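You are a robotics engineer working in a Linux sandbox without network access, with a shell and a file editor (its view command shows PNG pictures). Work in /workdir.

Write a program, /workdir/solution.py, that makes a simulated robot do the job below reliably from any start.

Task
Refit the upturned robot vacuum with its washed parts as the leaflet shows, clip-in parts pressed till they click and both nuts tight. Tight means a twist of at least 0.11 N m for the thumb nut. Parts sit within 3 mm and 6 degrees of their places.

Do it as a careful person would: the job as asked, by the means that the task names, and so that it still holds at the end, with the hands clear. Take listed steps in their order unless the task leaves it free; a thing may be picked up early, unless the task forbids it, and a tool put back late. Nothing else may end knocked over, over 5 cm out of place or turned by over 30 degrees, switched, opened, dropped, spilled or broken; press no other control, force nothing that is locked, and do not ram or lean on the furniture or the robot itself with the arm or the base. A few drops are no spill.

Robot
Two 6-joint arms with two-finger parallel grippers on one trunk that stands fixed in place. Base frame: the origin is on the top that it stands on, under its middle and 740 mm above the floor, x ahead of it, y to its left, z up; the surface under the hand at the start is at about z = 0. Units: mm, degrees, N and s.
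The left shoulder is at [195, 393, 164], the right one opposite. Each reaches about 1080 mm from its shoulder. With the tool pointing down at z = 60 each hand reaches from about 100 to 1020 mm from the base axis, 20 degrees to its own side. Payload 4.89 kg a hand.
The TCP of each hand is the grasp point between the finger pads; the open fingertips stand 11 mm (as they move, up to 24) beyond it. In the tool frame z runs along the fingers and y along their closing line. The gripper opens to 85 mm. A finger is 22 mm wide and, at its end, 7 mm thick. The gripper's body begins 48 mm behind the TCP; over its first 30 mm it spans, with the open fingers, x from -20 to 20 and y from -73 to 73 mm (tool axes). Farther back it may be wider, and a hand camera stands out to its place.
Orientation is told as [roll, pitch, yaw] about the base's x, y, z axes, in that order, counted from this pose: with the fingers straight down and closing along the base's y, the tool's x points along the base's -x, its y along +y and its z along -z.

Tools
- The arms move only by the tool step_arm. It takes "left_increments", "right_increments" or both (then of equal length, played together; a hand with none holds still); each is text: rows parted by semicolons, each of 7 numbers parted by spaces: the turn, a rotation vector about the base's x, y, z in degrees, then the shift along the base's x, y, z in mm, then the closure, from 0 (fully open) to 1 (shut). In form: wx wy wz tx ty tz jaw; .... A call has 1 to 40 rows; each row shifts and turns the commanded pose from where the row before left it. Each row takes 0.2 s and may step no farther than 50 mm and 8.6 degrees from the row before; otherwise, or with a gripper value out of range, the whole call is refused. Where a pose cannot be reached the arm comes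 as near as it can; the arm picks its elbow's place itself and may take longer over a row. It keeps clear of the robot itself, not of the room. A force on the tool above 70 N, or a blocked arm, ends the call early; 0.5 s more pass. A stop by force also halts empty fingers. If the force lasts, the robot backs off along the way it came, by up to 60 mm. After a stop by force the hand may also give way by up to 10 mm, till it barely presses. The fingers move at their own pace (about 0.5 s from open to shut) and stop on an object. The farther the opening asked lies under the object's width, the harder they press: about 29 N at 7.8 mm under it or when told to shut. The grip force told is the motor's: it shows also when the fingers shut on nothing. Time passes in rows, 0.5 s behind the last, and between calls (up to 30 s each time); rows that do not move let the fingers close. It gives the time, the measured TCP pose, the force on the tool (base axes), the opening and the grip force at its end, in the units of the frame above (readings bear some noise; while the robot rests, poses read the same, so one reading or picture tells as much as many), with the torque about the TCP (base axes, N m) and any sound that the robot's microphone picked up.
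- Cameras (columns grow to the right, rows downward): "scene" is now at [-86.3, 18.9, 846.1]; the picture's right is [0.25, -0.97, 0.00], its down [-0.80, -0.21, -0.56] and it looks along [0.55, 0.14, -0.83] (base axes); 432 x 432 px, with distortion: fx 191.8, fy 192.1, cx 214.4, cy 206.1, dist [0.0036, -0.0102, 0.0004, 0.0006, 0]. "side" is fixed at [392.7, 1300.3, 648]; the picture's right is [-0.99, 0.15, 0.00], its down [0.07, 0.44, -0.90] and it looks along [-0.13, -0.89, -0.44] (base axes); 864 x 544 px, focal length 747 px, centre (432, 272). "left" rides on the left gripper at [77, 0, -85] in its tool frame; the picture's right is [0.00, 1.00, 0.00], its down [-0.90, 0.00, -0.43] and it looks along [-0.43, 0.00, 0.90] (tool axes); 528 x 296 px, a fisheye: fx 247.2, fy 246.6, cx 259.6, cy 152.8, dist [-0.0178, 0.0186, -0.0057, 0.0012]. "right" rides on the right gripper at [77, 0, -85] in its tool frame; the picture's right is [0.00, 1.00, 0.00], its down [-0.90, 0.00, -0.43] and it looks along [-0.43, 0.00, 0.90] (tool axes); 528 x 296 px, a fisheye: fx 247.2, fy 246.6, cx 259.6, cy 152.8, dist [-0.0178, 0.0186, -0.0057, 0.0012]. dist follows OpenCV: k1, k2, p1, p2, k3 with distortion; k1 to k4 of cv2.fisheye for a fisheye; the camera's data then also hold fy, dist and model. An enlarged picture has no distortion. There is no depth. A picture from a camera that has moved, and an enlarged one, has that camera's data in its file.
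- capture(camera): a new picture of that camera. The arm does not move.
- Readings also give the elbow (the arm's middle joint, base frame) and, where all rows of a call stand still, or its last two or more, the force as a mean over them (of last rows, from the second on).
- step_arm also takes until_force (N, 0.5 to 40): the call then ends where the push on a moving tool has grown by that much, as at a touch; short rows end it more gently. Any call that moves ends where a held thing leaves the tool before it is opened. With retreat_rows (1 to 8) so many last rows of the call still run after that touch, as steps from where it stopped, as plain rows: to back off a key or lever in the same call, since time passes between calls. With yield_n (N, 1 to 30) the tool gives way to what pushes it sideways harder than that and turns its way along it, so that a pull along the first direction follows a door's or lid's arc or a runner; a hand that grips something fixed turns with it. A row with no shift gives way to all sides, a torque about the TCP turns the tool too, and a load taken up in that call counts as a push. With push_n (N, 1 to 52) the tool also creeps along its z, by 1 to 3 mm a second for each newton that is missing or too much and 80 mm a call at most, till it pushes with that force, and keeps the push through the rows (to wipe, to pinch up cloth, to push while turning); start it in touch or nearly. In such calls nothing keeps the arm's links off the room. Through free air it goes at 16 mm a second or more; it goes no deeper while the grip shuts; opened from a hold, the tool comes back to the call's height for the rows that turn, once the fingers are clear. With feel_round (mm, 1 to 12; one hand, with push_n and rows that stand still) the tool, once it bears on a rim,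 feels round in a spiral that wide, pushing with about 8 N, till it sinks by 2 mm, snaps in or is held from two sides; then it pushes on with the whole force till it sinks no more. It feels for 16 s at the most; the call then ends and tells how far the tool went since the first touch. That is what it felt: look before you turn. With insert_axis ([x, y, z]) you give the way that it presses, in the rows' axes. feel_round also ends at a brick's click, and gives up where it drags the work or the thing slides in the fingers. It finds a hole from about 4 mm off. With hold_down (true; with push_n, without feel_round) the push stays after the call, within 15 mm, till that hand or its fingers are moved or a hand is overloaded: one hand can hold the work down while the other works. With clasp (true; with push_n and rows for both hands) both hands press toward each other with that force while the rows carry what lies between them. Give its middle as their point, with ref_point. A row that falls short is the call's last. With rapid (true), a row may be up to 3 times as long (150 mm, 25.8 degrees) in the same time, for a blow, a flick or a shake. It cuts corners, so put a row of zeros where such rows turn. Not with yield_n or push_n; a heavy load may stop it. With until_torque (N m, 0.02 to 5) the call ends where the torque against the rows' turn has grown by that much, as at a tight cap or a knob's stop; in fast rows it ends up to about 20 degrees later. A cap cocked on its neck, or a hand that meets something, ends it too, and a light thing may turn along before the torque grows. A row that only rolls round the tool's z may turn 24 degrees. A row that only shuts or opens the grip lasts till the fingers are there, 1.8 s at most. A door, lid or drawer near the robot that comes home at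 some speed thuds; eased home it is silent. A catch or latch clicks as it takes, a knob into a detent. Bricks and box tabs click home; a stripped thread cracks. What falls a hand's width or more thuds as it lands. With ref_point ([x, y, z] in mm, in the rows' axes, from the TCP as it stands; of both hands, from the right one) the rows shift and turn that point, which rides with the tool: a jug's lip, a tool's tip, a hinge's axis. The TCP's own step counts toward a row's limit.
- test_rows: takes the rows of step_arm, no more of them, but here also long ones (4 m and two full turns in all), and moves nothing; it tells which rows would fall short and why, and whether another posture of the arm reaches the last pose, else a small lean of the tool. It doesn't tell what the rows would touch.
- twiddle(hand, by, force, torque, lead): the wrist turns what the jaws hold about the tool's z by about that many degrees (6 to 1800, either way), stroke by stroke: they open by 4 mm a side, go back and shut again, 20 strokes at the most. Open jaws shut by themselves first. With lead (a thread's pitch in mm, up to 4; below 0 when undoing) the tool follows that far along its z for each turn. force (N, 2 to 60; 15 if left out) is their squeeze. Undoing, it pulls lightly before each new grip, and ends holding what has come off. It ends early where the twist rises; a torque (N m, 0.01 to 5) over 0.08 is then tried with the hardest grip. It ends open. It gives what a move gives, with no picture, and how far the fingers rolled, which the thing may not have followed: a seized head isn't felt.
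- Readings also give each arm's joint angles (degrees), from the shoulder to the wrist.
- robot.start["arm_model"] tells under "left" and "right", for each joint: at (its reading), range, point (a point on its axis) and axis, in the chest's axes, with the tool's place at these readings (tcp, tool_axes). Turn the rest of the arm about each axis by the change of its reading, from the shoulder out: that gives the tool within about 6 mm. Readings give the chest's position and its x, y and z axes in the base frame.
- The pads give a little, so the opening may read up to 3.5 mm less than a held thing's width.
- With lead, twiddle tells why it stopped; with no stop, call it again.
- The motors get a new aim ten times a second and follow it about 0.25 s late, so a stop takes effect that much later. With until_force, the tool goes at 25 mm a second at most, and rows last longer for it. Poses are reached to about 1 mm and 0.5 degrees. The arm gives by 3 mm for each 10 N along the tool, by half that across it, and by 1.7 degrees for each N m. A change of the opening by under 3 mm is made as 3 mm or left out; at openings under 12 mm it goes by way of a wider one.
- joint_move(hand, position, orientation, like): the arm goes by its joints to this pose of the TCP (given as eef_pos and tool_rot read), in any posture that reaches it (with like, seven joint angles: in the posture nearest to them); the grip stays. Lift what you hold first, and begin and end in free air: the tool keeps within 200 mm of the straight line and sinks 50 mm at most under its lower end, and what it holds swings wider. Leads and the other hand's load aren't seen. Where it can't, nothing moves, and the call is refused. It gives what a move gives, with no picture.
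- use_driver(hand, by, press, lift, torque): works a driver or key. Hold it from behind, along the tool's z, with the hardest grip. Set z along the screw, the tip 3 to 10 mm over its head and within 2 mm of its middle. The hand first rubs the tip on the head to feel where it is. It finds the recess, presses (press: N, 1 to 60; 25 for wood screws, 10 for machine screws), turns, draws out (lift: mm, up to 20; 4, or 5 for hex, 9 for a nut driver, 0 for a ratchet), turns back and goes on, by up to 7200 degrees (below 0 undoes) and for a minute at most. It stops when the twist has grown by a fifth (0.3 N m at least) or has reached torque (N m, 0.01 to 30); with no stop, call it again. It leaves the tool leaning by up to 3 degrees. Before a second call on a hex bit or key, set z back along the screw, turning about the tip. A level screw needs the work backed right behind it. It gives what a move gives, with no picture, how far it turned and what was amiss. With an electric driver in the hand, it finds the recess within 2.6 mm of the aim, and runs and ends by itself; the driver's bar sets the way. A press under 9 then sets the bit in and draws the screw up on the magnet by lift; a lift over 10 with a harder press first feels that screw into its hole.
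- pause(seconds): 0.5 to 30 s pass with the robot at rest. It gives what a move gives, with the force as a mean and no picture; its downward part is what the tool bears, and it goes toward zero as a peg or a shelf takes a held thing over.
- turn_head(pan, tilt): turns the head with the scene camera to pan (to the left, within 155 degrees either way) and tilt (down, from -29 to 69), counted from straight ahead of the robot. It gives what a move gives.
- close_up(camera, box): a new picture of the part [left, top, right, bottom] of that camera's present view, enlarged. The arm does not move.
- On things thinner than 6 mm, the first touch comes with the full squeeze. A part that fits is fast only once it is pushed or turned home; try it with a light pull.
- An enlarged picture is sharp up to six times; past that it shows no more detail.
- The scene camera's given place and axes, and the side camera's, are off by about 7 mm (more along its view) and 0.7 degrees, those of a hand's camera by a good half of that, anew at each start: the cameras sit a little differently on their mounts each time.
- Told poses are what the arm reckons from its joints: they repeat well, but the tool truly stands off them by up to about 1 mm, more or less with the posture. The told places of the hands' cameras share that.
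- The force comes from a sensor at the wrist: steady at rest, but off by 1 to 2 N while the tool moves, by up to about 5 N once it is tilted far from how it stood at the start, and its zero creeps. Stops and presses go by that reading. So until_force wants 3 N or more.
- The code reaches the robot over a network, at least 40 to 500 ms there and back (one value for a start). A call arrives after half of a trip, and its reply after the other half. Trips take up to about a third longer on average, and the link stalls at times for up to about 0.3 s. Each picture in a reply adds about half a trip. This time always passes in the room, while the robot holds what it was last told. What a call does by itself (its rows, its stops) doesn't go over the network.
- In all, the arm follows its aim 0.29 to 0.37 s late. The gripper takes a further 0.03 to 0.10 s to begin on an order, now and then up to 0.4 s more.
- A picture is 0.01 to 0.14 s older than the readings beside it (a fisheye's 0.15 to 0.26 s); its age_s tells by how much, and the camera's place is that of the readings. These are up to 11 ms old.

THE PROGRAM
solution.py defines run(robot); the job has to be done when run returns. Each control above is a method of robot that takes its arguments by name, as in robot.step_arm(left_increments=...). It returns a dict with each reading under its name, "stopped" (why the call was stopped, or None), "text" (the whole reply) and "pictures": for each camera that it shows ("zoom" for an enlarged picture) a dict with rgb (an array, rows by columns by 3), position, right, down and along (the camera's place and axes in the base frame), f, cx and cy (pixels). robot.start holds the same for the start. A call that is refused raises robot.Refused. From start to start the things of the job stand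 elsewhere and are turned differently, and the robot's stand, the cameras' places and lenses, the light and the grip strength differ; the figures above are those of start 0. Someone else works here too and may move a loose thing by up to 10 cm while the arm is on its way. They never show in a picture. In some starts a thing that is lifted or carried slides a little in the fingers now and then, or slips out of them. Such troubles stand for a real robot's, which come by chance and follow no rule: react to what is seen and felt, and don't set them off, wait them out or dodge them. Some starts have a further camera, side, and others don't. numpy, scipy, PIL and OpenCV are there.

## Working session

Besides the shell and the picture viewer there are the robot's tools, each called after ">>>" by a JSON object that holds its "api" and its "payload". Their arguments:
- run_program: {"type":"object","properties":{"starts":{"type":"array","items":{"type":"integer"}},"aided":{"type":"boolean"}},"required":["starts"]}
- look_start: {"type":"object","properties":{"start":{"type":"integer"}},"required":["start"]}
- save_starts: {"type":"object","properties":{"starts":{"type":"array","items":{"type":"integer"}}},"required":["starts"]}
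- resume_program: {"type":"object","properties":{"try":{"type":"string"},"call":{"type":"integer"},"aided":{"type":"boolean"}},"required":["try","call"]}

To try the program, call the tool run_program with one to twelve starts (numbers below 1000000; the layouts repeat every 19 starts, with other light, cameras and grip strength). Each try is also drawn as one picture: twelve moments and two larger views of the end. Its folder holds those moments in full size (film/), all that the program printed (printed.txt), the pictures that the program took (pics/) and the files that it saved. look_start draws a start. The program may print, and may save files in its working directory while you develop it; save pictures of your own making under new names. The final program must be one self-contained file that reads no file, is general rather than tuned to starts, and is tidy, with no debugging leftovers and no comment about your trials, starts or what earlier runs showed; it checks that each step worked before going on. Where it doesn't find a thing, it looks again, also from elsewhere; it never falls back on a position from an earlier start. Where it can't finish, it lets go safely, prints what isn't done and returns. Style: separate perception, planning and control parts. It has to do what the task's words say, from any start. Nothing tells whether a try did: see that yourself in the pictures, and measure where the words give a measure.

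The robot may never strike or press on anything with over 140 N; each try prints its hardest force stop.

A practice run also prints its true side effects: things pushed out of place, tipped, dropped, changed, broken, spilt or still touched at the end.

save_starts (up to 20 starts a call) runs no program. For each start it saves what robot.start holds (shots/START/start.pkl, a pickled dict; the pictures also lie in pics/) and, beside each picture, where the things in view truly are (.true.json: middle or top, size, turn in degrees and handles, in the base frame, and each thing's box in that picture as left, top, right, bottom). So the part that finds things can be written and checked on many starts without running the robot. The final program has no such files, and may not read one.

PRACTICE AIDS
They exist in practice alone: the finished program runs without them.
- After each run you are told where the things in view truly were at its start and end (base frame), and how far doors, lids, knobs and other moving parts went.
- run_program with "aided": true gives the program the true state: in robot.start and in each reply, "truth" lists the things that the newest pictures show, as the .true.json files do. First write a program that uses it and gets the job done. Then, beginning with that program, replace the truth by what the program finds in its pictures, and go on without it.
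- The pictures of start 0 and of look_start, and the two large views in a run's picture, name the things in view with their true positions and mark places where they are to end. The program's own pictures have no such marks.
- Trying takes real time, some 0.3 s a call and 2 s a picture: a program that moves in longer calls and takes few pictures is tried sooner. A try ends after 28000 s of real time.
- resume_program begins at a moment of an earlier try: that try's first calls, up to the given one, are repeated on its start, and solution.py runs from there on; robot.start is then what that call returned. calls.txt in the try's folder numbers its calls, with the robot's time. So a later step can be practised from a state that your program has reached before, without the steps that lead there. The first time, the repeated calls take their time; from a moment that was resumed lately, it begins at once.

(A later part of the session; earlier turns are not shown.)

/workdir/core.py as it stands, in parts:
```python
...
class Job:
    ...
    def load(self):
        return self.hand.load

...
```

```bash
cd /workdir && cat src/55_scout.py src/60_job.py
```

```text
# ======================================================================================
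# Looking round: where to take pictures, and what they have shown so far
# ======================================================================================

ZONES = {"left": np.array([350, 380, TRAY]), "right": np.array([350, -250, TRAY])}      # either side of the vacuum
MIDDLE = np.array([340, 70, 0])


@dataclass
class Load:
    """A part in the fingers."""
    kind: Kind
    shape: Shape
    source: np.ndarray      # where it was taken from
    gripped: np.ndarray     # its pose in the tool's frame as the fingers shut
    look: Fit               # how it looked then, likewise in the tool's frame
    held: np.ndarray        # its pose in the tool's frame when last seen
    hang: float             # how far it reaches below the TCP


class Scout:
    def __init__(self, crew):
        self.crew = crew
        self.vacuum, self.fitted = None, []
        self.overviews, self.visited = {}, []

    @property
    def hand(self):
        return self.crew.active

    @property
    def body(self):
        """The vacuum's shape with what has been fitted so far."""
        shape = vacuum_shape()
        for kind, seat in self.fitted:
            shape.add(kind.shape, np.array(seat), TOP + 0.5, 0.3)
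        return shape

    def overlook(self, point, distance, span, postures=((0, 20), (0, 0), (90, 0), (-90, 0), (90, -15), (45, 0))):
        """A picture of the point from the first of the yaws and leans that the hand reaches."""
        for yaw, lean in postures:
            pose = self.hand.gaze(point, distance, yaw, lean)
            if self.hand.can_go(self.hand.route(pose)):
                self.hand.travel(pose)
                return self.hand.look(point, span)
        return None

    # ---- the vacuum

    def find_vacuum(self):
        for distance, offset in ((330, 0 * Y), (380, 60 * Y + 6 * Z), (380, -60 * Y - 6 * Z)):
            view = self.overlook(MIDDLE + offset + TOP * Z, distance, 320)
            fits = search(view, self.body, 360, MIDDLE + offset, 160, 1) if view else []
            if fits and fits[0].support > 0.5:
                self.vacuum = level(fits[0].pose)
                return fits[0]
        raise Setback("the vacuum is not to be seen")

    def calibrate(self):
        """Measures how the hand's camera sits, by looking at the vacuum from all round."""
        body, views, poses = self.body, [], []
        for yaw, lean, distance in ((-80, 0, 190), (-60, 25, 240), (0, 25, 170), (60, 25, 240), (80, 0, 190)):
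            view = self.overlook(carry(self.vacuum, TOP * Z), distance, 130, [(yaw, lean)])
            fits = [refine(view, body, rough.pose, np.array([20, 20, 20, 1, 1, 5]))
                    for height in (range(-12, 13, 4) if view else ())
                    for rough in search(view, body, 0, np.r_[self.vacuum[:2, 3], height], 25, 1, heading(self.vacuum))]
            fit = max(fits, key=lambda fit: fit.support, default=NOTHING)
            if fit.support > 0.65:
                views.append(view)
                poses.append(fit.pose)
        if len(views) >= 3:
            mount, vacuum, strays = calibrate(views, poses, body)
            if strays < 1.5:
                self.hand.mount, self.vacuum = mount, vacuum
                return
        self.find_vacuum()
        raise Setback(f"the {self.hand.side} camera's views of the vacuum disagree")

    def anchor(self, seat, load=None):
        """Finds the vacuum anew in a picture of a seat below the hand."""
        view = self.hand.look(carry(self.vacuum, np.array([*seat[:2], TOP + 25])), 115)
        if load:
            view.blockers.append((load.shape, self.hand.pose @ load.held))
        fit = refine(view, self.body, self.vacuum, np.array([20, 20, 0.5, 0.05, 0.05, 5]))
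        if fit.support > 0.55:
            self.vacuum = level(fit.pose)
        return fit

    # ---- loose parts

    def survey(self, side):
        self.hand.opening = WIDEST
        view = self.overlook(ZONES[side], 370, 320)
        if view is None:
            self.crew.call(side).opening = WIDEST
            view = self.overlook(ZONES[side], 370, 320)
        if view:
            self.overviews[side] = view
            self.visited = [(kind, point) for kind, point in self.visited if np.abs(point - ZONES[side]).max() > 220]

    def is_loose(self, fit):
        return np.linalg.norm(fit.pose[:2, 3] - self.vacuum[:2, 3]) > 160

    def remembered(self, kind):
        """The best fit of the part in the overviews that has not been visited yet."""
        fits = [fit for side, view in self.overviews.items()
                for fit in search(view, kind.shape, kind.period, ZONES[side], 200) if self.is_loose(fit)
                and not any(k is kind and np.linalg.norm(point - fit.pose[:3, 3]) < 20 for k, point in self.visited)]
        return max(fits, key=lambda fit: fit.quality, default=NOTHING)

    def rough_place(self, kind):
        fit = self.remembered(kind)
        for side in ZONES:
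            if fit.quality < 0.5:
                self.survey(side)
                fit = self.remembered(kind)
        if fit.quality < 0.3:
            raise Setback(f"the {kind.name} is not to be seen")
        return fit.pose

    def spot(self, kind, pose):
        """Looks for the part where it is expected, then in all that the camera sees from here."""
        self.visited.append((kind, pose[:3, 3]))
        centre = pose[:3, 3] * [1, 1, 0] + TRAY * Z
        for span, reach in ((kind.shape.radius + 40, 25), (220, 130)):
            view = self.hand.look(centre + 15 * Z, span)
            fits = [fit for fit in search(view, kind.shape, kind.period, centre, reach) if self.is_loose(fit)]
            if fits and fits[0].support > 0.65 and fits[0].quality > 0.45:
                return fits[0]
        return None

    # ---- parts in the fingers

    def look_at_fingers(self, kind, pose):
        return self.hand.look((carry(pose, kind.grip.tip[2] * Z) + pose[:3, 3]) / 2, kind.shape.radius + 18)

    def check_grip(self, kind, source, expected):
        """The load, if the part shows between the shut fingers much as expected."""
        hand, shape = self.hand, kind.squeezed(self.hand.width)
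        view = self.look_at_fingers(kind, expected)
        fit = refine(view, shape, expected, np.array([2, 2, 0.4, 0.1, 0.1, 1]), reaches=FINE)
        if fit.support < 0.55:
            return None
        look = fit_in_fingers(view, shape, fit.pose, hand.pinch)
        look.pose = invert(hand.pose) @ look.pose
        held = invert(hand.pose) @ fit.pose
        return Load(kind, shape, source, held, look, held, hand.pose[2, 3] - source[2, 3])

    def check_load(self, load):
        """Compares the part in the fingers with how it looked at first, and notes where it has slid to."""
        tool, pinch = self.hand.pose, self.hand.pinch
        view = self.look_at_fingers(load.kind, tool @ load.gripped)
        fit = fit_in_fingers(view, load.shape, tool @ load.look.pose, pinch)
        if fit.support < load.look.support - 0.15:
            fit = search_in_fingers(view, load.shape, tool @ load.look.pose, pinch)
        slid = invert(tool) @ fit.pose @ invert(load.look.pose) @ load.gripped
        still = np.abs(difference(load.gripped, slid)).max() < 1.0
        load.held = load.gripped if still else slid
        return fit

    def check_seat(self, kind, pose):
        """How well the part shows in this pose on the vacuum."""
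        view = self.hand.look(pose[:3, 3] * [1, 1, 0] + TOP * Z, kind.shape.radius + 35)
        sunk = kind.floor - 10 if kind.floor < LEDGE else TOP + 0.5
        shape = Shape().add(kind.shape, np.zeros(3), sunk - pose[2, 3], 1.0)
        shape.spots = kind.shape.spots
        return refine(view, shape, pose, np.array([1.5, 1.5, 0.3, 0.3, 0.3, 2]), reaches=FINE)
# ======================================================================================
# The job
# ======================================================================================

SQUEEZE = 9.0           # the opening asked for lies this far under a part's width
TOUCH, PRESS = 6, 36    # forces to feel for a seat and to press a clip home
TIGHT, PITCH = 0.16, 1.25
NUDGES = ((0, 0), (0, 0), (0.7, 0), (-0.7, 0), (0, 0.7), (0, -0.7))     # of one aim at a seat after another


class Job:
    def __init__(self, robot):
        self.crew = Crew(robot)
        self.scout = Scout(self.crew)
        self.resting = None     # the pose of a part that has been let go in its seat

    @property
    def hand(self):
        return self.crew.active

    @property
    def load(self):
        return self.hand.load

    def call(self, side):
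        hand = self.crew.call(side)
        if hand.mount is None:
            self.scout.calibrate()
        return hand

    # ---- taking

    def reach_for(self, kind, pose):
        """The part's pose and the tool's pose on it for the easiest grip that the hand reaches."""
        for part, hold in tool_choices(kind, kind.grip, pose):
            tool = part @ hold
            way = self.hand.route(raised(tool, LOOKOUT)) + [tool, raised(tool, CLEAR - part[2, 3])]
            if self.hand.can_go(way, kind.grip.width + 10):
                return part, hold
        return None

    def drag_closer(self, kind, pose):
        """Draws a flat part out from beside the left arm's foot till it can be gripped."""
        hand = self.hand
        pose = max(symmetries(kind, pose), key=lambda p: p[:2, 0] @ (p[:2, 3] - FEET["left"]))
        distance = next((d for d in (25, 40, 58) if self.reach_for(kind, pose @ shift(d - 6))), 62)
        pull = shift(*distance * pose[:3, 0])
        for tool in dragging_choices(kind, pose):
            if hand.can_go(hand.route(raised(tool, 50)) + [raised(tool, -3), pull @ tool], 14):
                hand.opening = 14
                hand.travel(raised(tool, 50))
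                if hand.feel([(raised(tool, 8), 5), (raised(tool, -6), 1)], 3):
                    hand.play([raised(hand.aim, -2.5)] * 2)
                    hand.slide(pull @ hand.aim)
                hand.rise(50, 15)
                return pull @ pose
        return pose

    def plan_take(self, kind, pose):
        for side in sides_by_ease(pose[:3, 3]):
            self.call(side)
            plan = self.reach_for(kind, pose)
            if not plan and kind is COVER and side == "right":
                plan = self.reach_for(kind, self.drag_closer(kind, pose))
            if plan:
                return plan
        raise Setback(f"no hand reaches the {kind.name}")

    def grip(self, kind, part, hold):
        """Goes down round the part and shuts the fingers. Tells whether they hold it."""
        hand, tool = self.hand, part @ hold
        hand.opening = kind.grip.width + 10
        if not hand.feel([(raised(tool, 55), 5), (raised(tool, 6), 5), (tool, 3), (tool, 1)], 5):
            hand.spread(kind.grip.width - SQUEEZE)
            if -(SQUEEZE - 0.5 if kind.soft else 3) < hand.width - kind.grip.width < 2.5:
                hand.load = self.scout.check_grip(kind, part, centred(hand.pose, part, hold))
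            if hand.load:
                return True
            hand.spread(kind.grip.width + 10)
        hand.rise(tool[2, 3] + LOOKOUT - hand.aim[2, 3], 15)
        return False

    def take(self, kind):
        pose = None
        for _ in range(8):
            pose = self.scout.rough_place(kind) if pose is None else pose
            part, hold = self.plan_take(kind, pose)
            self.hand.opening = max(kind.grip.width + 12, 60)
            self.hand.travel(raised(part @ hold, LOOKOUT))
            fit = self.scout.spot(kind, part)
            pose = turned_like(kind, level(fit.pose), part) if fit else None
            if fit and np.abs(difference(part, pose)).max() < 15:
                if self.hand.can_go([raised(pose @ hold, 55), pose @ hold], kind.grip.width + 10):
                    if self.grip(kind, pose, hold):
                        return self.hand.rise(20, 7)
        raise Setback(f"the {kind.name} could not be gripped")

    # ---- placing

    def line_up(self, seat):
        """Carries the load over its seat and looks at both. Returns the pose that it is to end in."""
        hand, load, scout = self.hand, self.load, self.scout
        for _ in range(3):
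            for goal in seat_choices(load.kind, scout.vacuum @ shift(*seat), load.held):
                hover = hovering(load.kind, goal, load.held)
                if hand.can_go(hand.route(hover) + [goal @ invert(load.held)]):
                    break
            else:
                raise Setback(f"the {hand.side} hand does not reach the seat of the {load.kind.name}")
            on_vacuum = invert(scout.vacuum) @ goal
            hand.travel(hover)
            if scout.check_load(load).support < 0.5:
                raise Setback(f"the {load.kind.name} does not show in the fingers")
            if scout.anchor(seat, load).support > 0.55:
                return scout.vacuum @ on_vacuum
            scout.find_vacuum()
        raise Setback("the vacuum does not show below the hand")

    def height_over(self, tool):
        return self.hand.pose[2, 3] - tool[2, 3]

    def lower(self, goal):
        """Lowers the load into its seat, as far as the fingers can go. Tells whether it went in."""
        hand, kind = self.hand, self.load.kind
        tool = goal @ invert(self.load.held)
        depth = kind.entry - goal[2, 3]
        hand.go(raised(tool, depth + 6), stride=15)
        hand.trim(0.4, 0.4)
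        short = kind.floor + 0.7 - lowest_tip(tool, hand.width)
        if short > 1:
            return not hand.feel([(raised(tool, short), 1.5)], TOUCH)
        inside = max(depth - 5, 0)
        legs = [(raised(tool, inside), 1.5), (raised(tool, min(4, inside)), 3), (raised(tool, -4), 1.5)]
        hand.feel(legs, 3.5 if kind.soft else TOUCH)
        if kind is NUT:
            if self.height_over(tool) > depth - 1.5:
                hand.feel_round()
            return self.height_over(tool) < depth - 1.5
        if kind.clip and kind is not GUARD and self.height_over(tool) < kind.clip + 1.5:
            hand.press(PRESS, kind.clip)
        return self.height_over(tool) < 2.5

    def let_go(self):
        load, self.hand.load = self.load, None
        self.hand.spread(load.kind.grip.width + 6)
        self.hand.rise(30)

    def push_home(self, kind, goal, force):
        """Pushes on a part with the fingertips. Returns how high it then stands over its seat."""
        hand = self.hand
        for part, hold in tool_choices(kind, kind.push, goal):
            tool = part @ hold
            if hand.can_go(hand.route(raised(tool, 30)) + [tool], kind.push.width):
                hand.opening = kind.push.width
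                hand.travel(raised(tool, 30))
                hand.feel([(raised(tool, kind.clip + 8), 4), (raised(tool, -5), 1.5)], TOUCH)
                if force > TOUCH:
                    hand.press(force, kind.clip)
                height = self.height_over(tool)
                hand.rise(30)
                return height
        raise Setback(f"the {hand.side} hand does not reach the seat of the {kind.name}")

    def tighten(self):
        for _ in range(6):
            _, stopped = self.hand.twiddle(TIGHT, PITCH)
            if stopped:
                break
        self.let_go()
        if "torque" not in (stopped or ""):
            raise Setback(f"the thumb nut did not get tight: {stopped}")

    def put_in(self, seat):
        hand, kind = self.hand, self.load.kind
        for nudge in NUDGES:
            goal = self.line_up(seat)
            self.clicks = hand.clicks
            if self.lower(shift(*nudge) @ goal):
                break
            hand.rise(15)
        else:
            raise Setback(f"the {kind.name} does not go in")
        self.resting = goal
        if kind is NUT:
            self.tighten()
        else:
            self.let_go()

    def secure(self, kind):
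        hand, goal, height = self.hand, self.resting, 0
        if kind.clip:
            for force in (40, 40, 40):
                if hand.clicks == self.clicks:
                    height = self.push_home(kind, goal, force)
            if hand.clicks == self.clicks:
                raise Setback(f"the {kind.name} does not click")
        elif not kind.soft and kind is not BRUSH:
            height = self.push_home(kind, goal, 40 if kind is not NUT else TOUCH)
        hand.opening = 70
        hand.rise(30, 35)
        fit = self.scout.check_seat(kind, goal)
        if height > 2.5 or fit.support < 0.3:
            raise Setback(f"the {kind.name} is not in its seat")

    # ---- the whole

    def begin(self):
        self.scout.survey("left")
        self.crew.call("right")
        self.scout.survey("right")
        self.scout.find_vacuum()
        self.call("right")

    def holds_load(self):
        return self.load is not None and self.hand.width > self.hand.opening + 1.0

    def recover(self):
        """Forgets a load that has left the fingers, and lifts the hand clear."""
        hand = self.hand
        hand.spread(hand.opening)
        if self.load and not self.holds_load():
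            hand.load = None
            self.scout.overviews = {}
        hand.rise(max(CLEAR + hand.hang - hand.aim[2, 3], 0), 15)

    def fit(self, kind, seat):
        self.resting = None
        for attempt in range(3):
            try:
                if attempt:
                    self.recover()
                if self.resting is None:
                    if not self.load:
                        self.take(kind)
                    self.put_in(seat)
                self.secure(kind)
                return self.scout.fitted.append((kind, seat))
            except Setback as setback:
                trouble = setback
        raise trouble
```

```bash
cd /workdir && cat build.py dev.py hooks.py run1.py steps.py dbg.py; ls; ls runs | tail -30
```

```text
import glob,sys
parts=[open(f).read().strip() for f in sorted(glob.glob('/workdir/src/*.py'))]
text='\n\n\n'.join(parts)+'\n'
open('/workdir/core.py','w').write(text)
for extra in sys.argv[1:]: text+='\n\n'+open('/workdir/'+extra).read()
if len(sys.argv)>1 or 'def run(' in text: open('/workdir/solution.py','w').write(text)
import pickle, traceback, functools, sys
np.set_printoptions(precision=2, suppress=True, linewidth=170)
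_N = [0]; JOB = []; SPY = []
def brief(p): return np.r_[p[:3, 3], heading(p)].round(1)
def note(label, fit):
    _N[0] += 1
    if fit is None or not hasattr(fit, "view"):
        print("  [-] %s nothing" % label); return
    view, shape, pose = fit.view, fit.shape, fit.seen
    print("  [%d] %s %s tilt %.1f s%.2f n%.0f c%.2f" % (_N[0], label, brief(pose), tilt(pose), fit.support, fit.amount, fit.colour))
    im = np.ascontiguousarray((255 * (view.image[..., ::-1] / 255.) ** .75).astype(np.uint8))
    t = Trace(view, shape, pose, .8); seen = invert(view.camera) @ pose
    if len(t.points):
        ok = (np.abs(t.misfit(seen)) < .35 + .6 / t.scale) & (t.weights > .05)
        for u, o in zip(view.pixels(carry(seen, t.points)), ok):
            cv2.circle(im, tuple(int(a * 16) for a in u), 18, (0, 255, 0) if o else (255, 0, 255), -1, cv2.LINE_AA, 4)
    cv2.putText(im, "%d %s s%.2f c%.2f" % (_N[0], label, fit.support, fit.colour), (3, im.shape[0] - 8), 0, .55, (0, 255, 255), 1)
    cv2.imwrite("n%03d.jpg" % _N[0], im)
    pickle.dump(dict(label=label, pic=view.serial, camera=view.camera, scale=view.scale, pose=pose, hand=view.hand_state, support=fit.support,
                     fitted=len(JOB[0].scout.fitted), vacuum=JOB[0].scout.vacuum), open("n%03d.pkl" % _N[0], "wb"))
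_refine = refine; LAST = []
def refine(view, shape, *a, **k):
    fit = _refine(view, shape, *a, **k); fit.view, fit.shape, fit.seen = view, shape, fit.pose; LAST[:] = LAST[-3:] + [fit]; return fit
_search = search; SEARCHED = []
def search(*a, **k):
    SEARCHED[:] = _search(*a, **k); return list(SEARCHED)
_calibrate = calibrate
def calibrate(views, poses, shape):
    r = _calibrate(views, poses, shape); print("  mount", r[0].round(2), "vacuum", brief(r[1]), "strays", round(r[2], 2), "views", len(views)); return r
def hook(cls, name, after=None, before=None):
    f = getattr(cls, name)
    @functools.wraps(f)
    def g(self, *a, **k):
        if before: before(self, *a, **k)
        try: r = f(self, *a, **k)
        except Setback as e:
            if not hasattr(e, "told"): e.told = 1; print("  SETBACK in %s #%d: %s" % (name, SPY[0].count, e))
            raise
        if after: after(self, r, *a, **k)
        return r
    setattr(cls, name, g)
def _seen(self, v, *a): v.serial = self.robot.count; v.hand_state = (self.side, self.width, self.pose)
hook(Hand, "look", _seen)
def snapshot(label, hand=None):
    hand = hand or JOB[0].hand
    v = hand.look(carry(hand.pose, 100 * Z), 250); f = Fit(np.eye(4), 0, 0); f.view, f.shape, f.seen = v, NUT.shape, np.eye(4); note(label, f)
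class Spy:
    def __init__(s, robot, start=None): s.robot, s.start, s.count, s.log = robot, start or robot.start, 0, open("log.txt", "w"); s.Refused = robot.Refused; SPY.append(s); s.last = s.start
    def __getattr__(s, name):
        def call(**kw):
            r = getattr(s.robot, name)(**kw); s.count += 1
            side = JOB[0].hand.side if JOB else "right"; other = "left" if side == "right" else "right"
            text = " | ".join(l for l in r["text"].split("\n") if not l.startswith((other, "chest", "head ")))
            s.log.write("#%d %s %s\n   -> %s\n" % (s.count, name, {k: (v if len(str(v)) < 150 else "%d rows .. %s" % (v.count(";") + 1, v[-50:])) for k, v in kw.items()}, text)); s.log.flush()
            if "time" in r: s.last = r
            if r.get("stopped") and "as much as was asked" not in r["stopped"]: print("  STOPPED #%d" % s.count, r["stopped"])
            if r.get("heard"): print("  HEARD #%d" % s.count, r["heard"])
            return r
        return call
hook(Scout, "find_vacuum", lambda s, r: note("vacuum", r))
hook(Scout, "calibrate")
hook(Scout, "survey", before=lambda s, side: print("  survey", side, "#%d" % SPY[0].count))
hook(Scout, "remembered", lambda s, r, kind: note("rough " + kind.name, r))
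hook(Scout, "rough_place")
hook(Scout, "spot", lambda s, r, kind, pose: note(("spot " if r else "MISSED ") + kind.name, r or (SEARCHED[0] if SEARCHED else None)))
hook(Scout, "anchor", lambda s, r, *a: note("anchor", r))
def _grip(s, r, kind, source, expected):
    fit = LAST[-2] if r else LAST[-1]
    note(("gripped " if r else "NOT GRIPPED ") + kind.name, fit)
    print("   width", s.hand.width, "grip", s.hand.reading("grip_force"), "vs expected", difference(invert(s.hand.pose) @ expected, invert(s.hand.pose) @ fit.seen), "loose", difference(r.gripped, r.look.pose) if r else "", "s%.2f" % r.look.support if r else "")
hook(Scout, "check_grip", _grip)
def _load(s, r, load):
    note("held " + load.kind.name, r)
    print("   slide", difference(load.look.pose, invert(s.hand.pose) @ r.pose), "width", s.hand.width, "" if load.held is load.gripped else "SLID")
hook(Scout, "check_load", _load)
def _seat(s, r, kind, pose): note("seated " + kind.name, r); print("   off", difference(pose, r.pose))
hook(Scout, "check_seat", _seat)
REF = [np.eye(4)]
def state(h): return "#%d" % SPY[0].count, difference(REF[0], h.pose).round(1), h.reading("wrist_force"), h.width
def _setref(s, goal): REF[0] = goal @ invert(s.load.held)
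hook(Job, "lower", lambda s, r, goal: print("  lower ->", r), _setref)
def _gref(s, kind, part, hold): REF[0] = part @ hold; print("  grip by", s.hand.side, "yaw %.0f lean %.0f" % (tool_yaw(REF[0]), 180 - tilt(REF[0])))
hook(Job, "grip", lambda s, r, *a: r or print("  GRIP FAILED", *state(s.hand)), _gref)
hook(Hand, "feel", lambda s, r, legs, force: (r or force > 5) and print("    feel", force, r, *state(s)))
hook(Hand, "feel_round", lambda s, r: print("    FEEL_ROUND", *state(s), s.reply["text"].split("\n")[-2:]))
hook(Hand, "twiddle", lambda s, r, *a: print("    twiddle", r, *state(s)))
hook(Job, "push_home", lambda s, r, *a: print("  pushed to %.1f" % r))
hook(Job, "drag_closer", lambda s, r, kind, pose: print("  DRAG", brief(pose), brief(r)))
for _n in ("take", "put_in", "secure", "line_up", "tighten"): hook(Job, _n)
hook(Job, "recover", before=lambda s: snapshot("trouble"))
def _fit(s, kind, seat):
    print("==", kind.name, seat, "#%d" % SPY[0].count, "t=%.0f" % SPY[0].last["time"], flush=True)
hook(Job, "fit", before=_fit)
STEPS = list(range(20))
def run(robot):
    job = Job(Spy(robot)); JOB.append(job)
    job.begin()
    h = job.hand
    v = job.scout.vacuum[:3, 3]
    h.travel(tool_pose((v[0] + 120, v[1], 300), 0, -45))
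    cv2.imwrite("leaf.jpg", SPY[0].close_up(camera="right", box=[130, 40, 400, 295])["pictures"]["zoom"]["rgb"][::-1, ::-1, ::-1])
    h.go(tool_pose((v[0], v[1], 300), 0, 0))
    for kind, seat in [LEAFLET[i] for i in STEPS]:
        try:
            job.fit(kind, seat)
        except Exception:
            print("FAILED", kind.name, traceback.format_exc()[-900:])
            snapshot("failed")
            if job.holds_load(): return
            job.hand.load = None; job.hand.opening = WIDEST
            job.scout.fitted.append((kind, seat))
    job.hand.opening = WIDEST
    view = job.scout.overlook(carry(job.scout.vacuum, TOP * Z), 300, 170)
    cv2.imwrite("final.jpg", view.image[..., ::-1].astype(np.uint8))
STEPS = list(range(20))
import cv2,numpy as np,pickle,json
from core import *
from mont import mont
np.set_printoptions(precision=2,suppress=True,linewidth=170)
def overlay(view,items,label=''):
    im=np.ascontiguousarray((255*(view.image[...,::-1]/255.)**.75).astype(np.uint8))
    for shape,pose in items:
        t=Trace(view,shape,pose,.8); seen=invert(view.camera)@pose
        if not len(t.points): continue
        ok=(np.abs(t.misfit(seen))<.35+.6/t.scale)&(t.weights>.05)
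        for u,o in zip(view.pixels(carry(seen,t.points)),ok): cv2.circle(im,tuple(int(a*16) for a in u),18,(0,255,0) if o else (255,0,255),-1,cv2.LINE_AA,4)
    cv2.putText(im,label,(3,14),0,.5,(0,255,255),1)
    return im
def xyz(p): return np.r_[p[:3,3],heading(p),tilt(p)].round(2)
def picfile(f):
    j=json.load(open(f+'.json')); j['rgb']=cv2.imread(f+'.png')[...,::-1]; return j

import glob,re,os
def notes(run, pattern=''):
    """yields (number, record, view) of the notes of a run whose label holds the pattern"""
    calls=[l.split() for l in open(run+'/calls.txt')]
    zooms=[int(c[0]) for c in calls if c[-1]=='close_up']
    files=sorted(glob.glob(run+'/pics/*_zoom.png'))
    for f in sorted(glob.glob(run+'/n???.pkl')):
        r=pickle.load(open(f,'rb'))
        if not re.search(pattern,r['label']): continue
        k=zooms.index(r['pic'])
        if k>=len(files): continue
        p=picfile(files[k][:-4])
        side,width,tool=r['hand']
        v=View(p,np.zeros(6),p['f']/r['scale'],[(hand_shape(width),tool)]); v.camera=r['camera']
        r['file']=files[k]
        yield int(f[-7:-4]),r,v
build.py
core.py
dbg.py
dev.py
ex1.py
ex10.py
ex11.py
ex12.py
ex2.py
ex3.py
ex4.py
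ex5.py
ex6.py
ex7.py
ex8.py
ex9.py
fitall.py
fitkind.py
fitparts.py
fitstud.py
fitvac.py
fitvac2.py
floors.py
geo.py
hooks.py
lib0.py
mont.py
mount0.pkl
pics
rimfit.py
run1.py
runs
shots
solution.py
src
src_v1
start0
stats.py
steps.py
t_bias.py
t_brush.py
t_cal.py
t_held.py
t_moves.py
t_search.py
tab.py
tab2.py
vac.pkl
vac2.pkl
003_start0
004_start0
005_start0
006_start0
007_start0
008_start0
009_start0
010_start0
011_start0
012_start0
013_start4
014_start4
015_start0
015_start1
015_start4
016_start4
017_start0
017_start1
018_start10
018_start11
018_start12
018_start13
018_start18
018_start2
018_start3
018_start5
018_start6
018_start7
018_start8
018_start9
```

```bash
cd /workdir && ls runs/018_start3 | head -20; ls runs/018_start3/film; sed -n 1,140p runs/018_start3/printed.txt
```

```text
calls.txt
film
film.png
final.jpg
leaf.jpg
log.txt
n001.jpg
n001.pkl
n002.jpg
n002.pkl
n003.jpg
n003.pkl
n004.jpg
n004.pkl
n005.jpg
n005.pkl
n006.jpg
n006.pkl
n007.jpg
n007.pkl
00_0s.png
01_46s.png
02_85s.png
03_144s.png
04_207s.png
05_305s.png
06_429s.png
07_589s.png
08_771s.png
09_1009s.png
10_1216s.png
11_1397s.png
  survey left #0
  survey right #5
  [1] vacuum [361.6   3.4  -3.3   0.4] tilt 0.2 s0.90 n543 c0.80
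  mount [-2.02  0.74 -3.66  0.25 -0.11  0.45] vacuum [359.8   0.6   0.1  -0.1] strays 0.26 views 5
== battery pack (78, 0, 24) #29 t=70
  [2] rough battery pack [272.3 398.    5.    0.6] tilt 0.1 s0.90 n98 c0.71
  [3] spot battery pack [268.9 397.8   4.3   1.3] tilt 0.1 s0.99 n108 c0.42
  grip by right yaw -89 lean 0
  [4] gripped battery pack [269.3 397.8   4.3   0.8] tilt 0.0 s0.98 n61 c0.51
   width 6.0 grip 36.7 vs expected [-0.03  0.1   0.   -0.01 -0.02  0.18] loose [-0.37  0.12 -0.27 -0.17 -0.67 -0.1 ] s1.00
  [5] held battery pack [437.9 -19.5 111.5   0.1] tilt 0.8 s1.00 n63 c0.41
   slide [ 0.7  -0.01  0.87  0.08  1.78 -0.04] width 6.0 SLID
  [6] anchor [359.9   0.8   0.   -0. ] tilt 0.0 s0.98 n369 c0.80
    feel 6 True #45 [-0.8 -0.4  0.3  0.1  0.2 -0. ] [0.6, 0.5, -1.2] 6.0
  lower -> True
    feel 6 True #50 [ -0.5  -1.6  -2.6  -0.1   2.6 179.8] [0.3, 0.4, 0.9] 14.8
    feel 40 True #51 [ -0.   -1.5  -2.6   0.1   2.6 179.9] [0.1, -0.6, 1.6] 13.5
  pushed to 0.4
  [7] seated battery pack [437.6   0.5  24.   -0.1] tilt 0.2 s0.77 n71 c0.52
   off [-0.31 -0.26 -0.01  0.15 -0.15 -0.06]
== battery cover (78, 0, 62.0) #54 t=126
  [8] rough battery cover [214.  392.1   4.9   1.1] tilt 0.1 s0.94 n73 c0.72
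  [9] spot battery cover [210.6 391.9   4.9   1.4] tilt 0.1 s1.00 n64 c0.83
  grip by right yaw -89 lean 15
  [10] gripped battery cover [210.2 391.9   4.9   1.5] tilt 0.2 s1.00 n23 c0.79
   width 48.1 grip 32.4 vs expected [-0.    0.12  0.11 -0.01 -0.    0.04] loose [-0.1   0.01  0.07 -0.   -0.24 -0.02] s1.00
  [11] held battery cover [437.5 -19.4 112.5   0.1] tilt 0.3 s1.00 n23 c0.64
   slide [ 0.05  0.07 -0.11 -0.   -0.04 -0.02] width 48.1 
  [12] anchor [360.    0.7   0.4  -0. ] tilt 0.0 s0.99 n295 c0.80
    feel 6 True #71 [-0.2  0.2  1.5 -0.   0.   0.1] [0.5, 0.7, 1.7] 48.1
  HEARD #72 snap
    feel 36 True #72 [-0.2  0.5 -2.3  0.4  0.   0.2] [0.1, 0.2, 1.1] 48.1
  lower -> True
  [13] seated battery cover [438.    0.6  62.4   0.3] tilt 0.1 s0.87 n55 c0.61
   off [-0.02 -0.02  0.05 -0.11 -0.03  0.32]
== green roller (-21, 0, 48.5) #76 t=169
  [14] rough green roller [335.7 364.1   4.7   1. ] tilt 0.0 s0.91 n76 c0.91
  [15] spot green roller [331.6 364.6   4.    1.4] tilt 0.0 s0.95 n78 c0.81
  grip by right yaw -89 lean 0
  [16] gripped green roller [331.7 364.4   4.1   1.3] tilt 0.2 s0.95 n44 c0.63
   width 27.6 grip 28.7 vs expected [-0.38  0.4  -0.   -0.   -0.01  0.08] loose [-0.07 -0.   -0.22 -0.   -0.23  0.  ] s0.95
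  [17] held green roller [338.7 -19.4 112.9  -0.1] tilt 0.5 s0.93 n43 c0.89
   slide [ 0.22  0.07 -0.59  0.   -0.07 -0.03] width 27.6 
  [18] anchor [359.8   0.4   0.2  -0. ] tilt 0.0 s0.97 n365 c0.80
    feel 6 False #90 [-0.5 -0.2  4.6  0.1  0.1 -0.1] [1.0, 0.0, 0.3] 27.6
  lower -> True
    feel 6 True #95 [ 0.2  0.1 18.5 -0.   0.3 90. ] [0.1, -0.8, 0.9] 29.6
    feel 40 True #96 [ 0.7  0.3 18.6  0.1  0.2 90.1] [-1.0, -1.0, 2.8] 29.6
  pushed to -0.4
  [19] seated green roller [338.4   0.4  48.8  -0.1] tilt 0.0 s1.00 n76 c0.89
   off [-0.41 -0.06  0.1   0.02 -0.   -0.06]
== orange roller (21, 0, 48.5) #99 t=220
  [20] rough orange roller [391.3 365.3   4.9   1.1] tilt 0.0 s0.84 n70 c0.91
  [21] spot orange roller [386.7 366.1   4.2   1.4] tilt 0.0 s0.97 n81 c0.74
  grip by right yaw -89 lean 0
  [22] gripped orange roller [386.8 365.9   4.3   1.2] tilt 0.1 s0.97 n45 c0.58
   width 28.1 grip 30.8 vs expected [-0.18  0.02 -0.08 -0.    0.01 -0.08] loose [ 0.07 -0.   -0.11 -0.    0.12 -0.  ] s0.97
  [23] held orange roller [ 380.6   20.8  112.6 -179.8] tilt 0.3 s0.98 n45 c0.57
   slide [-0.23 -0.26 -0.33 -0.    0.05 -0.09] width 28.1 
  [24] anchor [360.2   0.7   0.1  -0. ] tilt 0.1 s0.88 n340 c0.80
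    feel 6 False #116 [-0.6 -0.1  5.2 -0.1 -0.3  0.1] [0.4, 0.1, -0.4] 28.1
  lower -> True
    feel 6 True #121 [ -0.2   0.6  18.9  -0.2  -0.1 -90. ] [0.0, -0.3, 1.4] 29.6
    feel 40 True #122 [ -0.3   0.8  19.   -0.1  -0.4 -90. ] [0.4, -0.6, 2.0] 29.6
  pushed to -0.0
  [25] seated orange roller [381.1   1.3  48.8 179.9] tilt 0.0 s0.99 n74 c0.86
   off [-0.12  0.59  0.23  0.   -0.   -0.1 ]
== roller guard (0, 0, 62.0) #126 t=276
  [26] rough roller guard [475.1 366.6   6.7   1.3] tilt 0.1 s0.86 n181 c0.74
  mount [-2.73 -3.93  4.67  0.06  0.38 -0.18] vacuum [360.2  -0.5   0.   -0.1] strays 0.17 views 5
  [27] spot roller guard [470.2 366.7   3.9   1.2] tilt 0.2 s0.93 n178 c0.83
  grip by left yaw 1 lean 0
  [28] gripped roller guard [ 470.5  366.     4.2 -178.9] tilt 0.3 s0.92 n116 c0.74
   width 8.1 grip 37.7 vs expected [-0.13  0.18 -0.21 -0.01  0.01  0.12] loose [ 0.04 -0.03 -0.08  0.04  0.03  0.  ] s0.92
  [29] held roller guard [ 381.2    0.4  101.7 -179.8] tilt 0.7 s0.88 n108 c0.69
   slide [-0.52  0.24 10.28  0.61  0.51 -0.53] width 8.1 SLID
  [30] anchor [360.4  -0.5   0.3  -0. ] tilt 0.1 s0.93 n358 c0.80
    feel 6 True #162 [ 0.3  0.1 -1.3  0.3  0.2 -0.2] [-0.9, -0.3, 1.3] 8.1
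  lower -> True
    feel 6 True #167 [ 2.3 72.3 -9.8 -1.  -0.1 90.3] [-3.7, 2.6, 18.4] 74.9
  HEARD #168 snap
    feel 40 True #168 [  3.1  72.1 -10.9  -0.8   0.3  90.2] [-0.2, 1.5, 11.1] 74.4
  pushed to 1.1
  [31] seated roller guard [ 360.3   -0.7   62.1 -179.9] tilt 0.1 s0.96 n152 c0.52
   off [-0.11 -0.16 -0.19  0.07  0.01  0.13]
== drive module (0, -112, 39.4) #172 t=386
  [32] rough drive module [240.1 301.2   4.8   0.4] tilt 0.1 s0.79 n86 c0.67
  [33] spot drive module [238.5 302.2   4.5   1.3] tilt 0.0 s0.91 n115 c0.80
  grip by right yaw 1 lean 0
  [34] gripped drive module [238.3 302.    4.5   1.2] tilt 0.1 s0.89 n52 c0.70
   width 17.9 grip 29.0 vs expected [ 0.08  0.07 -0.04 -0.   -0.01 -0.17] loose [-0.28  0.02 -0.72 -0.06 -0.87 -0.02] s0.87
  [35] held drive module [ 380.3 -112.7  112.9   -0.3] tilt 0.6 s0.89 n52 c0.44
   slide [-0.04  0.1  -0.15 -0.04  0.22  0.05] width 17.9 
  [36] anchor [360.4   0.5   0.3  -0. ] tilt 0.0 s0.90 n268 c0.80
    feel 6 True #189 [ 0.1  0.1  9.1 -0.2  0.2 -0.2] [0.6, 0.3, -2.8] 17.9
  HEARD #190 snap
    feel 36 True #190 [ 0.4  0.1 -1.2  0.  -0.  -0.1] [-0.1, -0.1, 0.9] 17.9
  lower -> True
  [37] seated drive module [ 360.8 -111.6   39.8   -0.1] tilt 0.0 s0.67 n32 c0.59
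   off [ 0.4  -0.06  0.06 -0.02  0.01 -0.1 ]
== drive module (0, 112, 39.4) #194 t=446
  [38] rough drive module [241.3 234.    4.8   0.9] tilt 0.1 s0.88 n90 c0.45
  [39] spot drive module [239.8 236.    4.4   1.2] tilt 0.0 s0.89 n112 c0.72
  grip by right yaw 1 lean 0
  GRIP FAILED #202 [ 0.4  0.1 72.3 -0.1 -0.  -0. ] [0.1, 0.6, -0.7] 28.3
  [40] spot drive module [233.2 287.6   4.3   0.6] tilt 0.1 s0.81 n89 c0.71
  [41] spot drive module [233.2 287.2   4.5   0.7] tilt 0.0 s0.95 n119 c0.74
  grip by right yaw 1 lean 0
  [42] gripped drive module [233.3 286.8   4.5   0.8] tilt 0.2 s0.88 n52 c0.70
   width 17.9 grip 31.3 vs expected [-0.05  0.02  0.03  0.   -0.01 -0.1 ] loose [-0.27 -0.02 -0.35  0.03 -0.72  0.02] s0.89
  [43] held drive module [380.2 112.2 112.5  -0.1] tilt 0.6 s0.90 n53 c0.35
   slide [ 0.22  0.06 -0.38  0.1   0.05  0.06] width 17.9 
  [44] anchor [360.1   0.8  -0.1  -0. ] tilt 0.0 s0.94 n297 c0.80
    feel 6 True #222 [ 0.1 -0.6 15.  -0.   0.1  0. ] [1.3, 0.2, -5.3] 17.9
  HEARD #223 snap
    feel 36 True #223 [ 0.2 -0.5 -0.2  0.1 -0.   0. ] [0.2, 0.1, 1.3] 17.9
  lower -> True
  [45] seated drive module [360.9 112.3  39.4  -0. ] tilt 0.0 s0.67 n32 c0.60
   off [ 0.8  -0.46  0.09 -0.02  0.01 -0.03]
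== dust cup (-94, 0, 24) #227 t=506
  [46] rough dust cup [ 488.  -258.8    3.3    3.5] tilt 0.1 s0.91 n152 c0.79
  [47] spot dust cup [ 487.3 -262.7    4.     3.1] tilt 0.1 s1.00 n173 c0.62
  grip by right yaw 3 lean 0
  [48] gripped dust cup [ 486.7 -263.1    4.     3. ] tilt 0.3 s0.95 n115 c0.73
   width 6.0 grip 36.1 vs expected [ 0.32 -0.12 -0.01 -0.01 -0.04 -0.05] loose [-0.73  0.   -0.17 -0.03 -1.06  0.  ] s0.99
  [49] held dust cup [285.8   1.4 111.5  -0.1] tilt 0.4 s0.96 n116 c0.87
   slide [-0.11  0.23  0.13  0.02  0.3   0.04] width 6.0 
  [50] anchor [360.    0.7  -0.1  -0. ] tilt 0.0 s0.93 n193 c0.80
    feel 6 True #242 [-0.2  0.3  0.1  0.1  0.4 -0. ] [0.2, -0.2, 0.3] 6.0
  lower -> True
    feel 6 True #247 [-1.1  0.5 15.5  0.1  0.4 -0. ] [-0.1, -0.3, 1.0] 0.0
    feel 40 True #248 [-1.1  0.5 15.4  0.   0.1 -0. ] [-0.3, -0.4, 1.6] 0.0
  pushed to -0.0
  [51] seated dust cup [266.1   1.7  23.9  -0.1] tilt 0.2 s0.98 n150 c0.86
   off [ 0.06  0.88  0.01  0.17  0.05 -0.04]
== pleated filter (-94, -26, 27) #251 t=554
  [52] rough pleated filter [ 411.7 -323.2    3.9    2.8] tilt 0.1 s0.93 n63 c0.78
  [53] spot pleated filter [ 410.5 -327.     4.2    3.3] tilt 0.1 s0.99 n79 c0.68
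  grip by right yaw -87 lean 0
  [54] gripped pleated filter [ 410.9 -327.3    4.4    3.2] tilt 0.2 s0.95 n43 c0.84
```

```bash
cd /workdir && cat t_held.py; cat t_brush.py; cat stats.py; cat t_search.py; cat mont.py; nproc; free -g
```

```text
from dbg import *
import sys,time
KINDS={k.name:k for k,_ in LEAFLET}
def pairs(run):
    g=None
    for n,r,v in notes(run,'^(gripped|held)'):
        kind=KINDS[r['label'].split(' ',1)[1]]
        if r['label'].startswith('gripped'): g=(n,r,v)
        else: yield kind,g,(n,r,v)
def pinch(r): return r['hand'][2]@shift(z=fingertip(r['hand'][1])-5)
if __name__=='__main__':
  out=[]
  for run in sorted(glob.glob('runs/018_start*'),key=lambda s:int(s[14:]))[int(sys.argv[1])::2]:
    for kind,(gn,gr,gv),(n,r,v) in pairs(run):
        shape=kind.squeezed(gr['hand'][1]); gt=gr['hand'][2]; t=r['hand'][2]
        look=fit_in_fingers(gv,shape,gr['pose'],pinch(gr))
        base=t@invert(gt)@look.pose
        fits=[refine(v,shape,raised(base,-s),np.array([.3,.5,1.5,.3,.3,.5]),pinch(r),(1.2,.8,.8)) for s in np.arange(-4.5,17,1.5)]
        b=max(fits,key=lambda f:f.support)
        d=difference(base,b.pose); old=difference(base,r['pose'])
        if np.abs(d).max()>.9 or np.abs(old).max()>1 or b.support<look.support-.12:
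            print(run[5:],n,kind.name,'look %.2f'%look.support,'H0 %.2f'%fits[3].support,'H1 %.2f'%b.support,d.round(1),'old %.2f'%r['support'],old.round(1),flush=True)
from dbg import *
import sys
for s in sys.argv[2:]:
    run=f'runs/{sys.argv[1]}_start{s}'; o=''
    for n,r,v in notes(run,'^(anchor|seated)'):
        if not 12<=r['fitted']<=17: continue
        res=[]
        for y in (-89,89):
            pose=r['vacuum']@shift(89,y,66)
            fits=[refine(v,BRUSH.shape,pose@spin(Z,a),np.array([1,1,.3,.3,.3,6]),reaches=FINE) for a in range(-24,25,6)]
            b=max(fits,key=lambda f:f.support)
            res.append('%5.1f(s%.2f n%2.0f)'%(heading(b.pose)-heading(r['vacuum']),b.support,b.amount) if b.amount>15 and b.support>.5 else '      -        ')
        print(s,n,r['fitted'],'%-18s'%r['label'],*res)
import re,sys,glob,collections,numpy as np
run=sys.argv[1]
S=collections.defaultdict(lambda: collections.defaultdict(list))
for f in sorted(glob.glob(f'runs/{run}_start*/printed.txt')):
    part=None
    for l in open(f):
        m=re.match(r'== (.*?) \(',l)
        if m: part=m.group(1); S[part]['n'].append(1)
        m=re.match(r'\s+\[\d+\] (rough|spot|gripped|held|anchor|seated) .* s([\d.]+) n(\d+) c([\d.]+)',l)
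        if m and part:
            S[part][m.group(1)].append(float(m.group(2)))
            if m.group(1) in('spot','seated'): S[part][m.group(1)+'_c'].append(float(m.group(4)))
        if 'HEARD' in l and 'snap' in l: S[part]['snap'].append(1)
        m=re.match(r'\s+pushed to (.*)',l)
        if m: S[part]['push'].append(float(m.group(1)))
for p,d in S.items():
    print('%-15s n%d snaps%d'%(p,len(d['n']),len(d['snap'])),' '.join('%s %.2f/%.2f'%(k,np.min(d[k]),np.median(d[k])) for k in ('rough','spot','spot_c','gripped','held','anchor','seated','seated_c') if d[k]), 'push',(min(d['push']),max(d['push'])) if d['push'] else '')
from dbg import *
import time
MO=pickle.load(open('mount0.pkl','rb'))
def conv(m): return np.r_[m[:3],-m[3:]]
S=dict(battery=(battery_shape(),180,1),cover=(cover_shape(),180,1),green=(roller_shape(GREEN),180,1),orange=(roller_shape(ORANGE),180,1),guard=(guard_shape(),180,1),drive=(drive_shape(),180,2),brush=(brush_shape(),120,2),nut=(nut_shape(),0,2),
 cup=(cup_shape(),180,1),pleat=(filter_shape(WHITE),180,1),foam=(filter_shape(YELLOW),180,1),lid=(lid_shape(),180,1),castor=(castor_shape(),0,1),disc=(disc_shape(),0,2),pad=(pad_shape(),0,2))
if __name__=='__main__':
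  ims=[]
  for f,m,c,names in (('017',1,(350,440,TRAY),list(S)[:8]),('013',0,(350,-220,TRAY),list(S)[8:])):
    pic=picfile('runs/003_start0/pics/%s_zoom'%f); v=View(pic,conv(MO[m]),350,[])
    tool=v.told@invert(shift(77,0,-85)@spin(Y,-25.5)@spin(Z,90)); v.blockers=[(hand_shape(85),tool)]
    items=[]
    for n,(sh,per,k) in S.items():
        t=time.time(); fs=search(v,sh,per,np.array(c),200)
        print(f,n,'%.1fs'%(time.time()-t),' | '.join('%s q%.2f s%.2f c%.2f'%(xyz(a.pose)[[0,1,3]].round(),a.quality,a.support,a.colour) for a in fs[:3]))
        if n in names:
            items+=[(sh,a.pose) for a in fs[:k]]
            for col,sp in sh.spots:
                uv=v.pixels(carry(invert(v.camera)@fs[0].pose,sp)).round().astype(int); print('      ',col,np.median(v.tone[uv[:,1],uv[:,0]],0))
    ims.append(overlay(v,items)); ims.append(np.dstack([(v.ridges.max(0)*255).astype(np.uint8)]*3))
  mont(ims,'/tmp/a.png',2,750)
import sys,cv2,numpy as np
def mont(files,out,cols,size=None,label=False):
    ims=[cv2.imread(f) if isinstance(f,str) else f for f in files]
    if size: ims=[cv2.resize(i,(size,int(size*i.shape[0]/i.shape[1])),interpolation=cv2.INTER_AREA if size<i.shape[1] else cv2.INTER_CUBIC) for i in ims]
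    h=max(i.shape[0] for i in ims); w=max(i.shape[1] for i in ims)
    rows=(len(ims)+cols-1)//cols
    M=np.zeros((rows*h,cols*w,3),np.uint8)
    for k,i in enumerate(ims):
        if label and isinstance(files[k],str):
            i=i.copy(); cv2.putText(i,'/'.join(files[k].split('/')[-2:])[-34:],(3,12),0,0.4,(0,255,255),1)
        M[k//cols*h:k//cols*h+i.shape[0],k%cols*w:k%cols*w+i.shape[1]]=i
    cv2.imwrite(out,M)
if __name__=='__main__':
    mont(sys.argv[4:],sys.argv[1],int(sys.argv[2]),int(sys.argv[3]),True)
2
               total        used        free      shared  buff/cache   available
Mem:               3           0           3           0           0           3
Swap:              0           0           0
```

View /workdir/start0/pics/000_side.png

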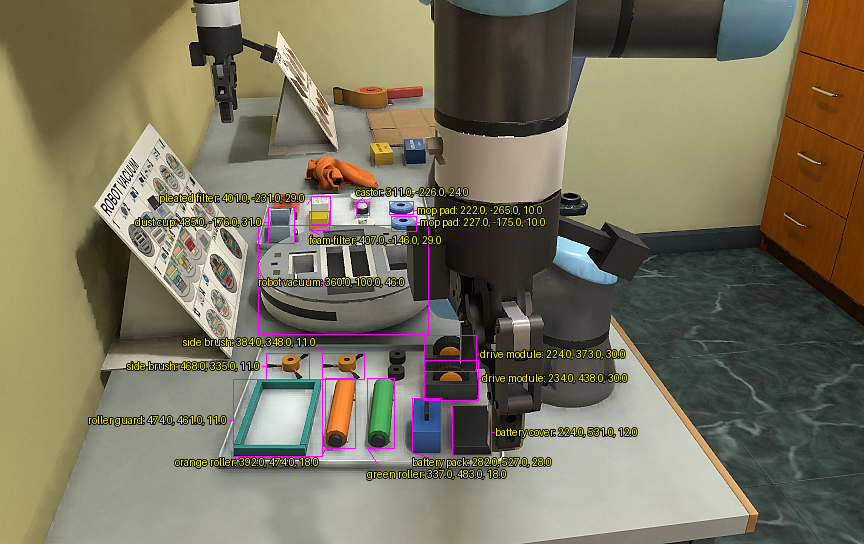

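View /workdir/start0/pics/000_scene.png

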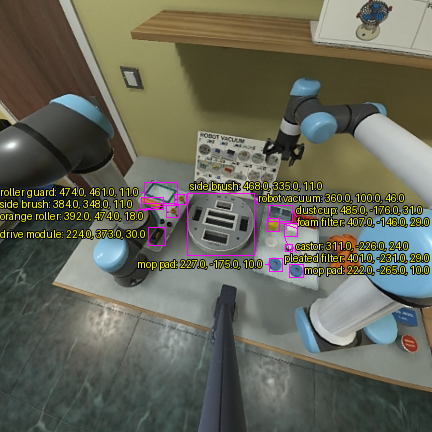

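```bash
cd /workdir && cat > t_zone.py <<'E'
import json,glob,numpy as np,collections
R=collections.defaultdict(list)
for s in range(19):
    things={}
    for f in glob.glob(f'shots/{s}/pics/*.true.json'):
        j=json.load(open(f))
        j=j if isinstance(j,list) else j.get('things',j)
        for t in j:
            key=(t['name'],tuple(np.round(t.get('middle',t.get('top')))))
            things[key]=t
    v=[t for k,t in things.items() if k[0]=='robot vacuum'][0]
    vm=np.array(v.get('middle',v.get('top')))
    if s==0: print(v)
    print(s,vm,v.get('turn'))
    for k,t in things.items():
        R[k[0]].append(np.r_[np.array(k[1])-vm,k[1]])
for n,a in R.items():
    a=np.array(a); print('%-16s n%2d'%(n,len(a)),'rel',a.min(0)[:2],a.max(0)[:2],'abs',a.min(0)[3:5],a.max(0)[3:5])
E
python3 t_zone.py; ls runs/018_start3/pics | head -20
```

```text
000_left.json
000_left.png
000_right.json
000_right.png
000_scene.json
000_scene.png
000_side.json
000_side.png
003_zoom.json
003_zoom.png
010_zoom.json
010_zoom.png
014_zoom.json
014_zoom.png
018_zoom.json
018_zoom.png
022_zoom.json
022_zoom.png
026_zoom.json
026_zoom.pngAttributeError: 'NoneType' object has no attribute 'rint'

The above exception was the direct cause of the following exception:

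Traceback (most recent call last):
  File "/workdir/t_zone.py", line 9, in <module>
    key=(t['name'],tuple(np.round(t.get('middle',t.get('top')))))
                         ~~~~~~~~^^^^^^^^^^^^^^^^^^^^^^^^^^^^^^
TypeError: loop of ufunc does not support argument 0 of type NoneType which has no callable rint method
```

```bash
cd /workdir && python3 mont.py /tmp/a.png 4 400 $(for s in 3 5 8 13; do ls runs/018_start$s/pics/*_zoom.png | head -2; done)
```

```text
(no output)
```

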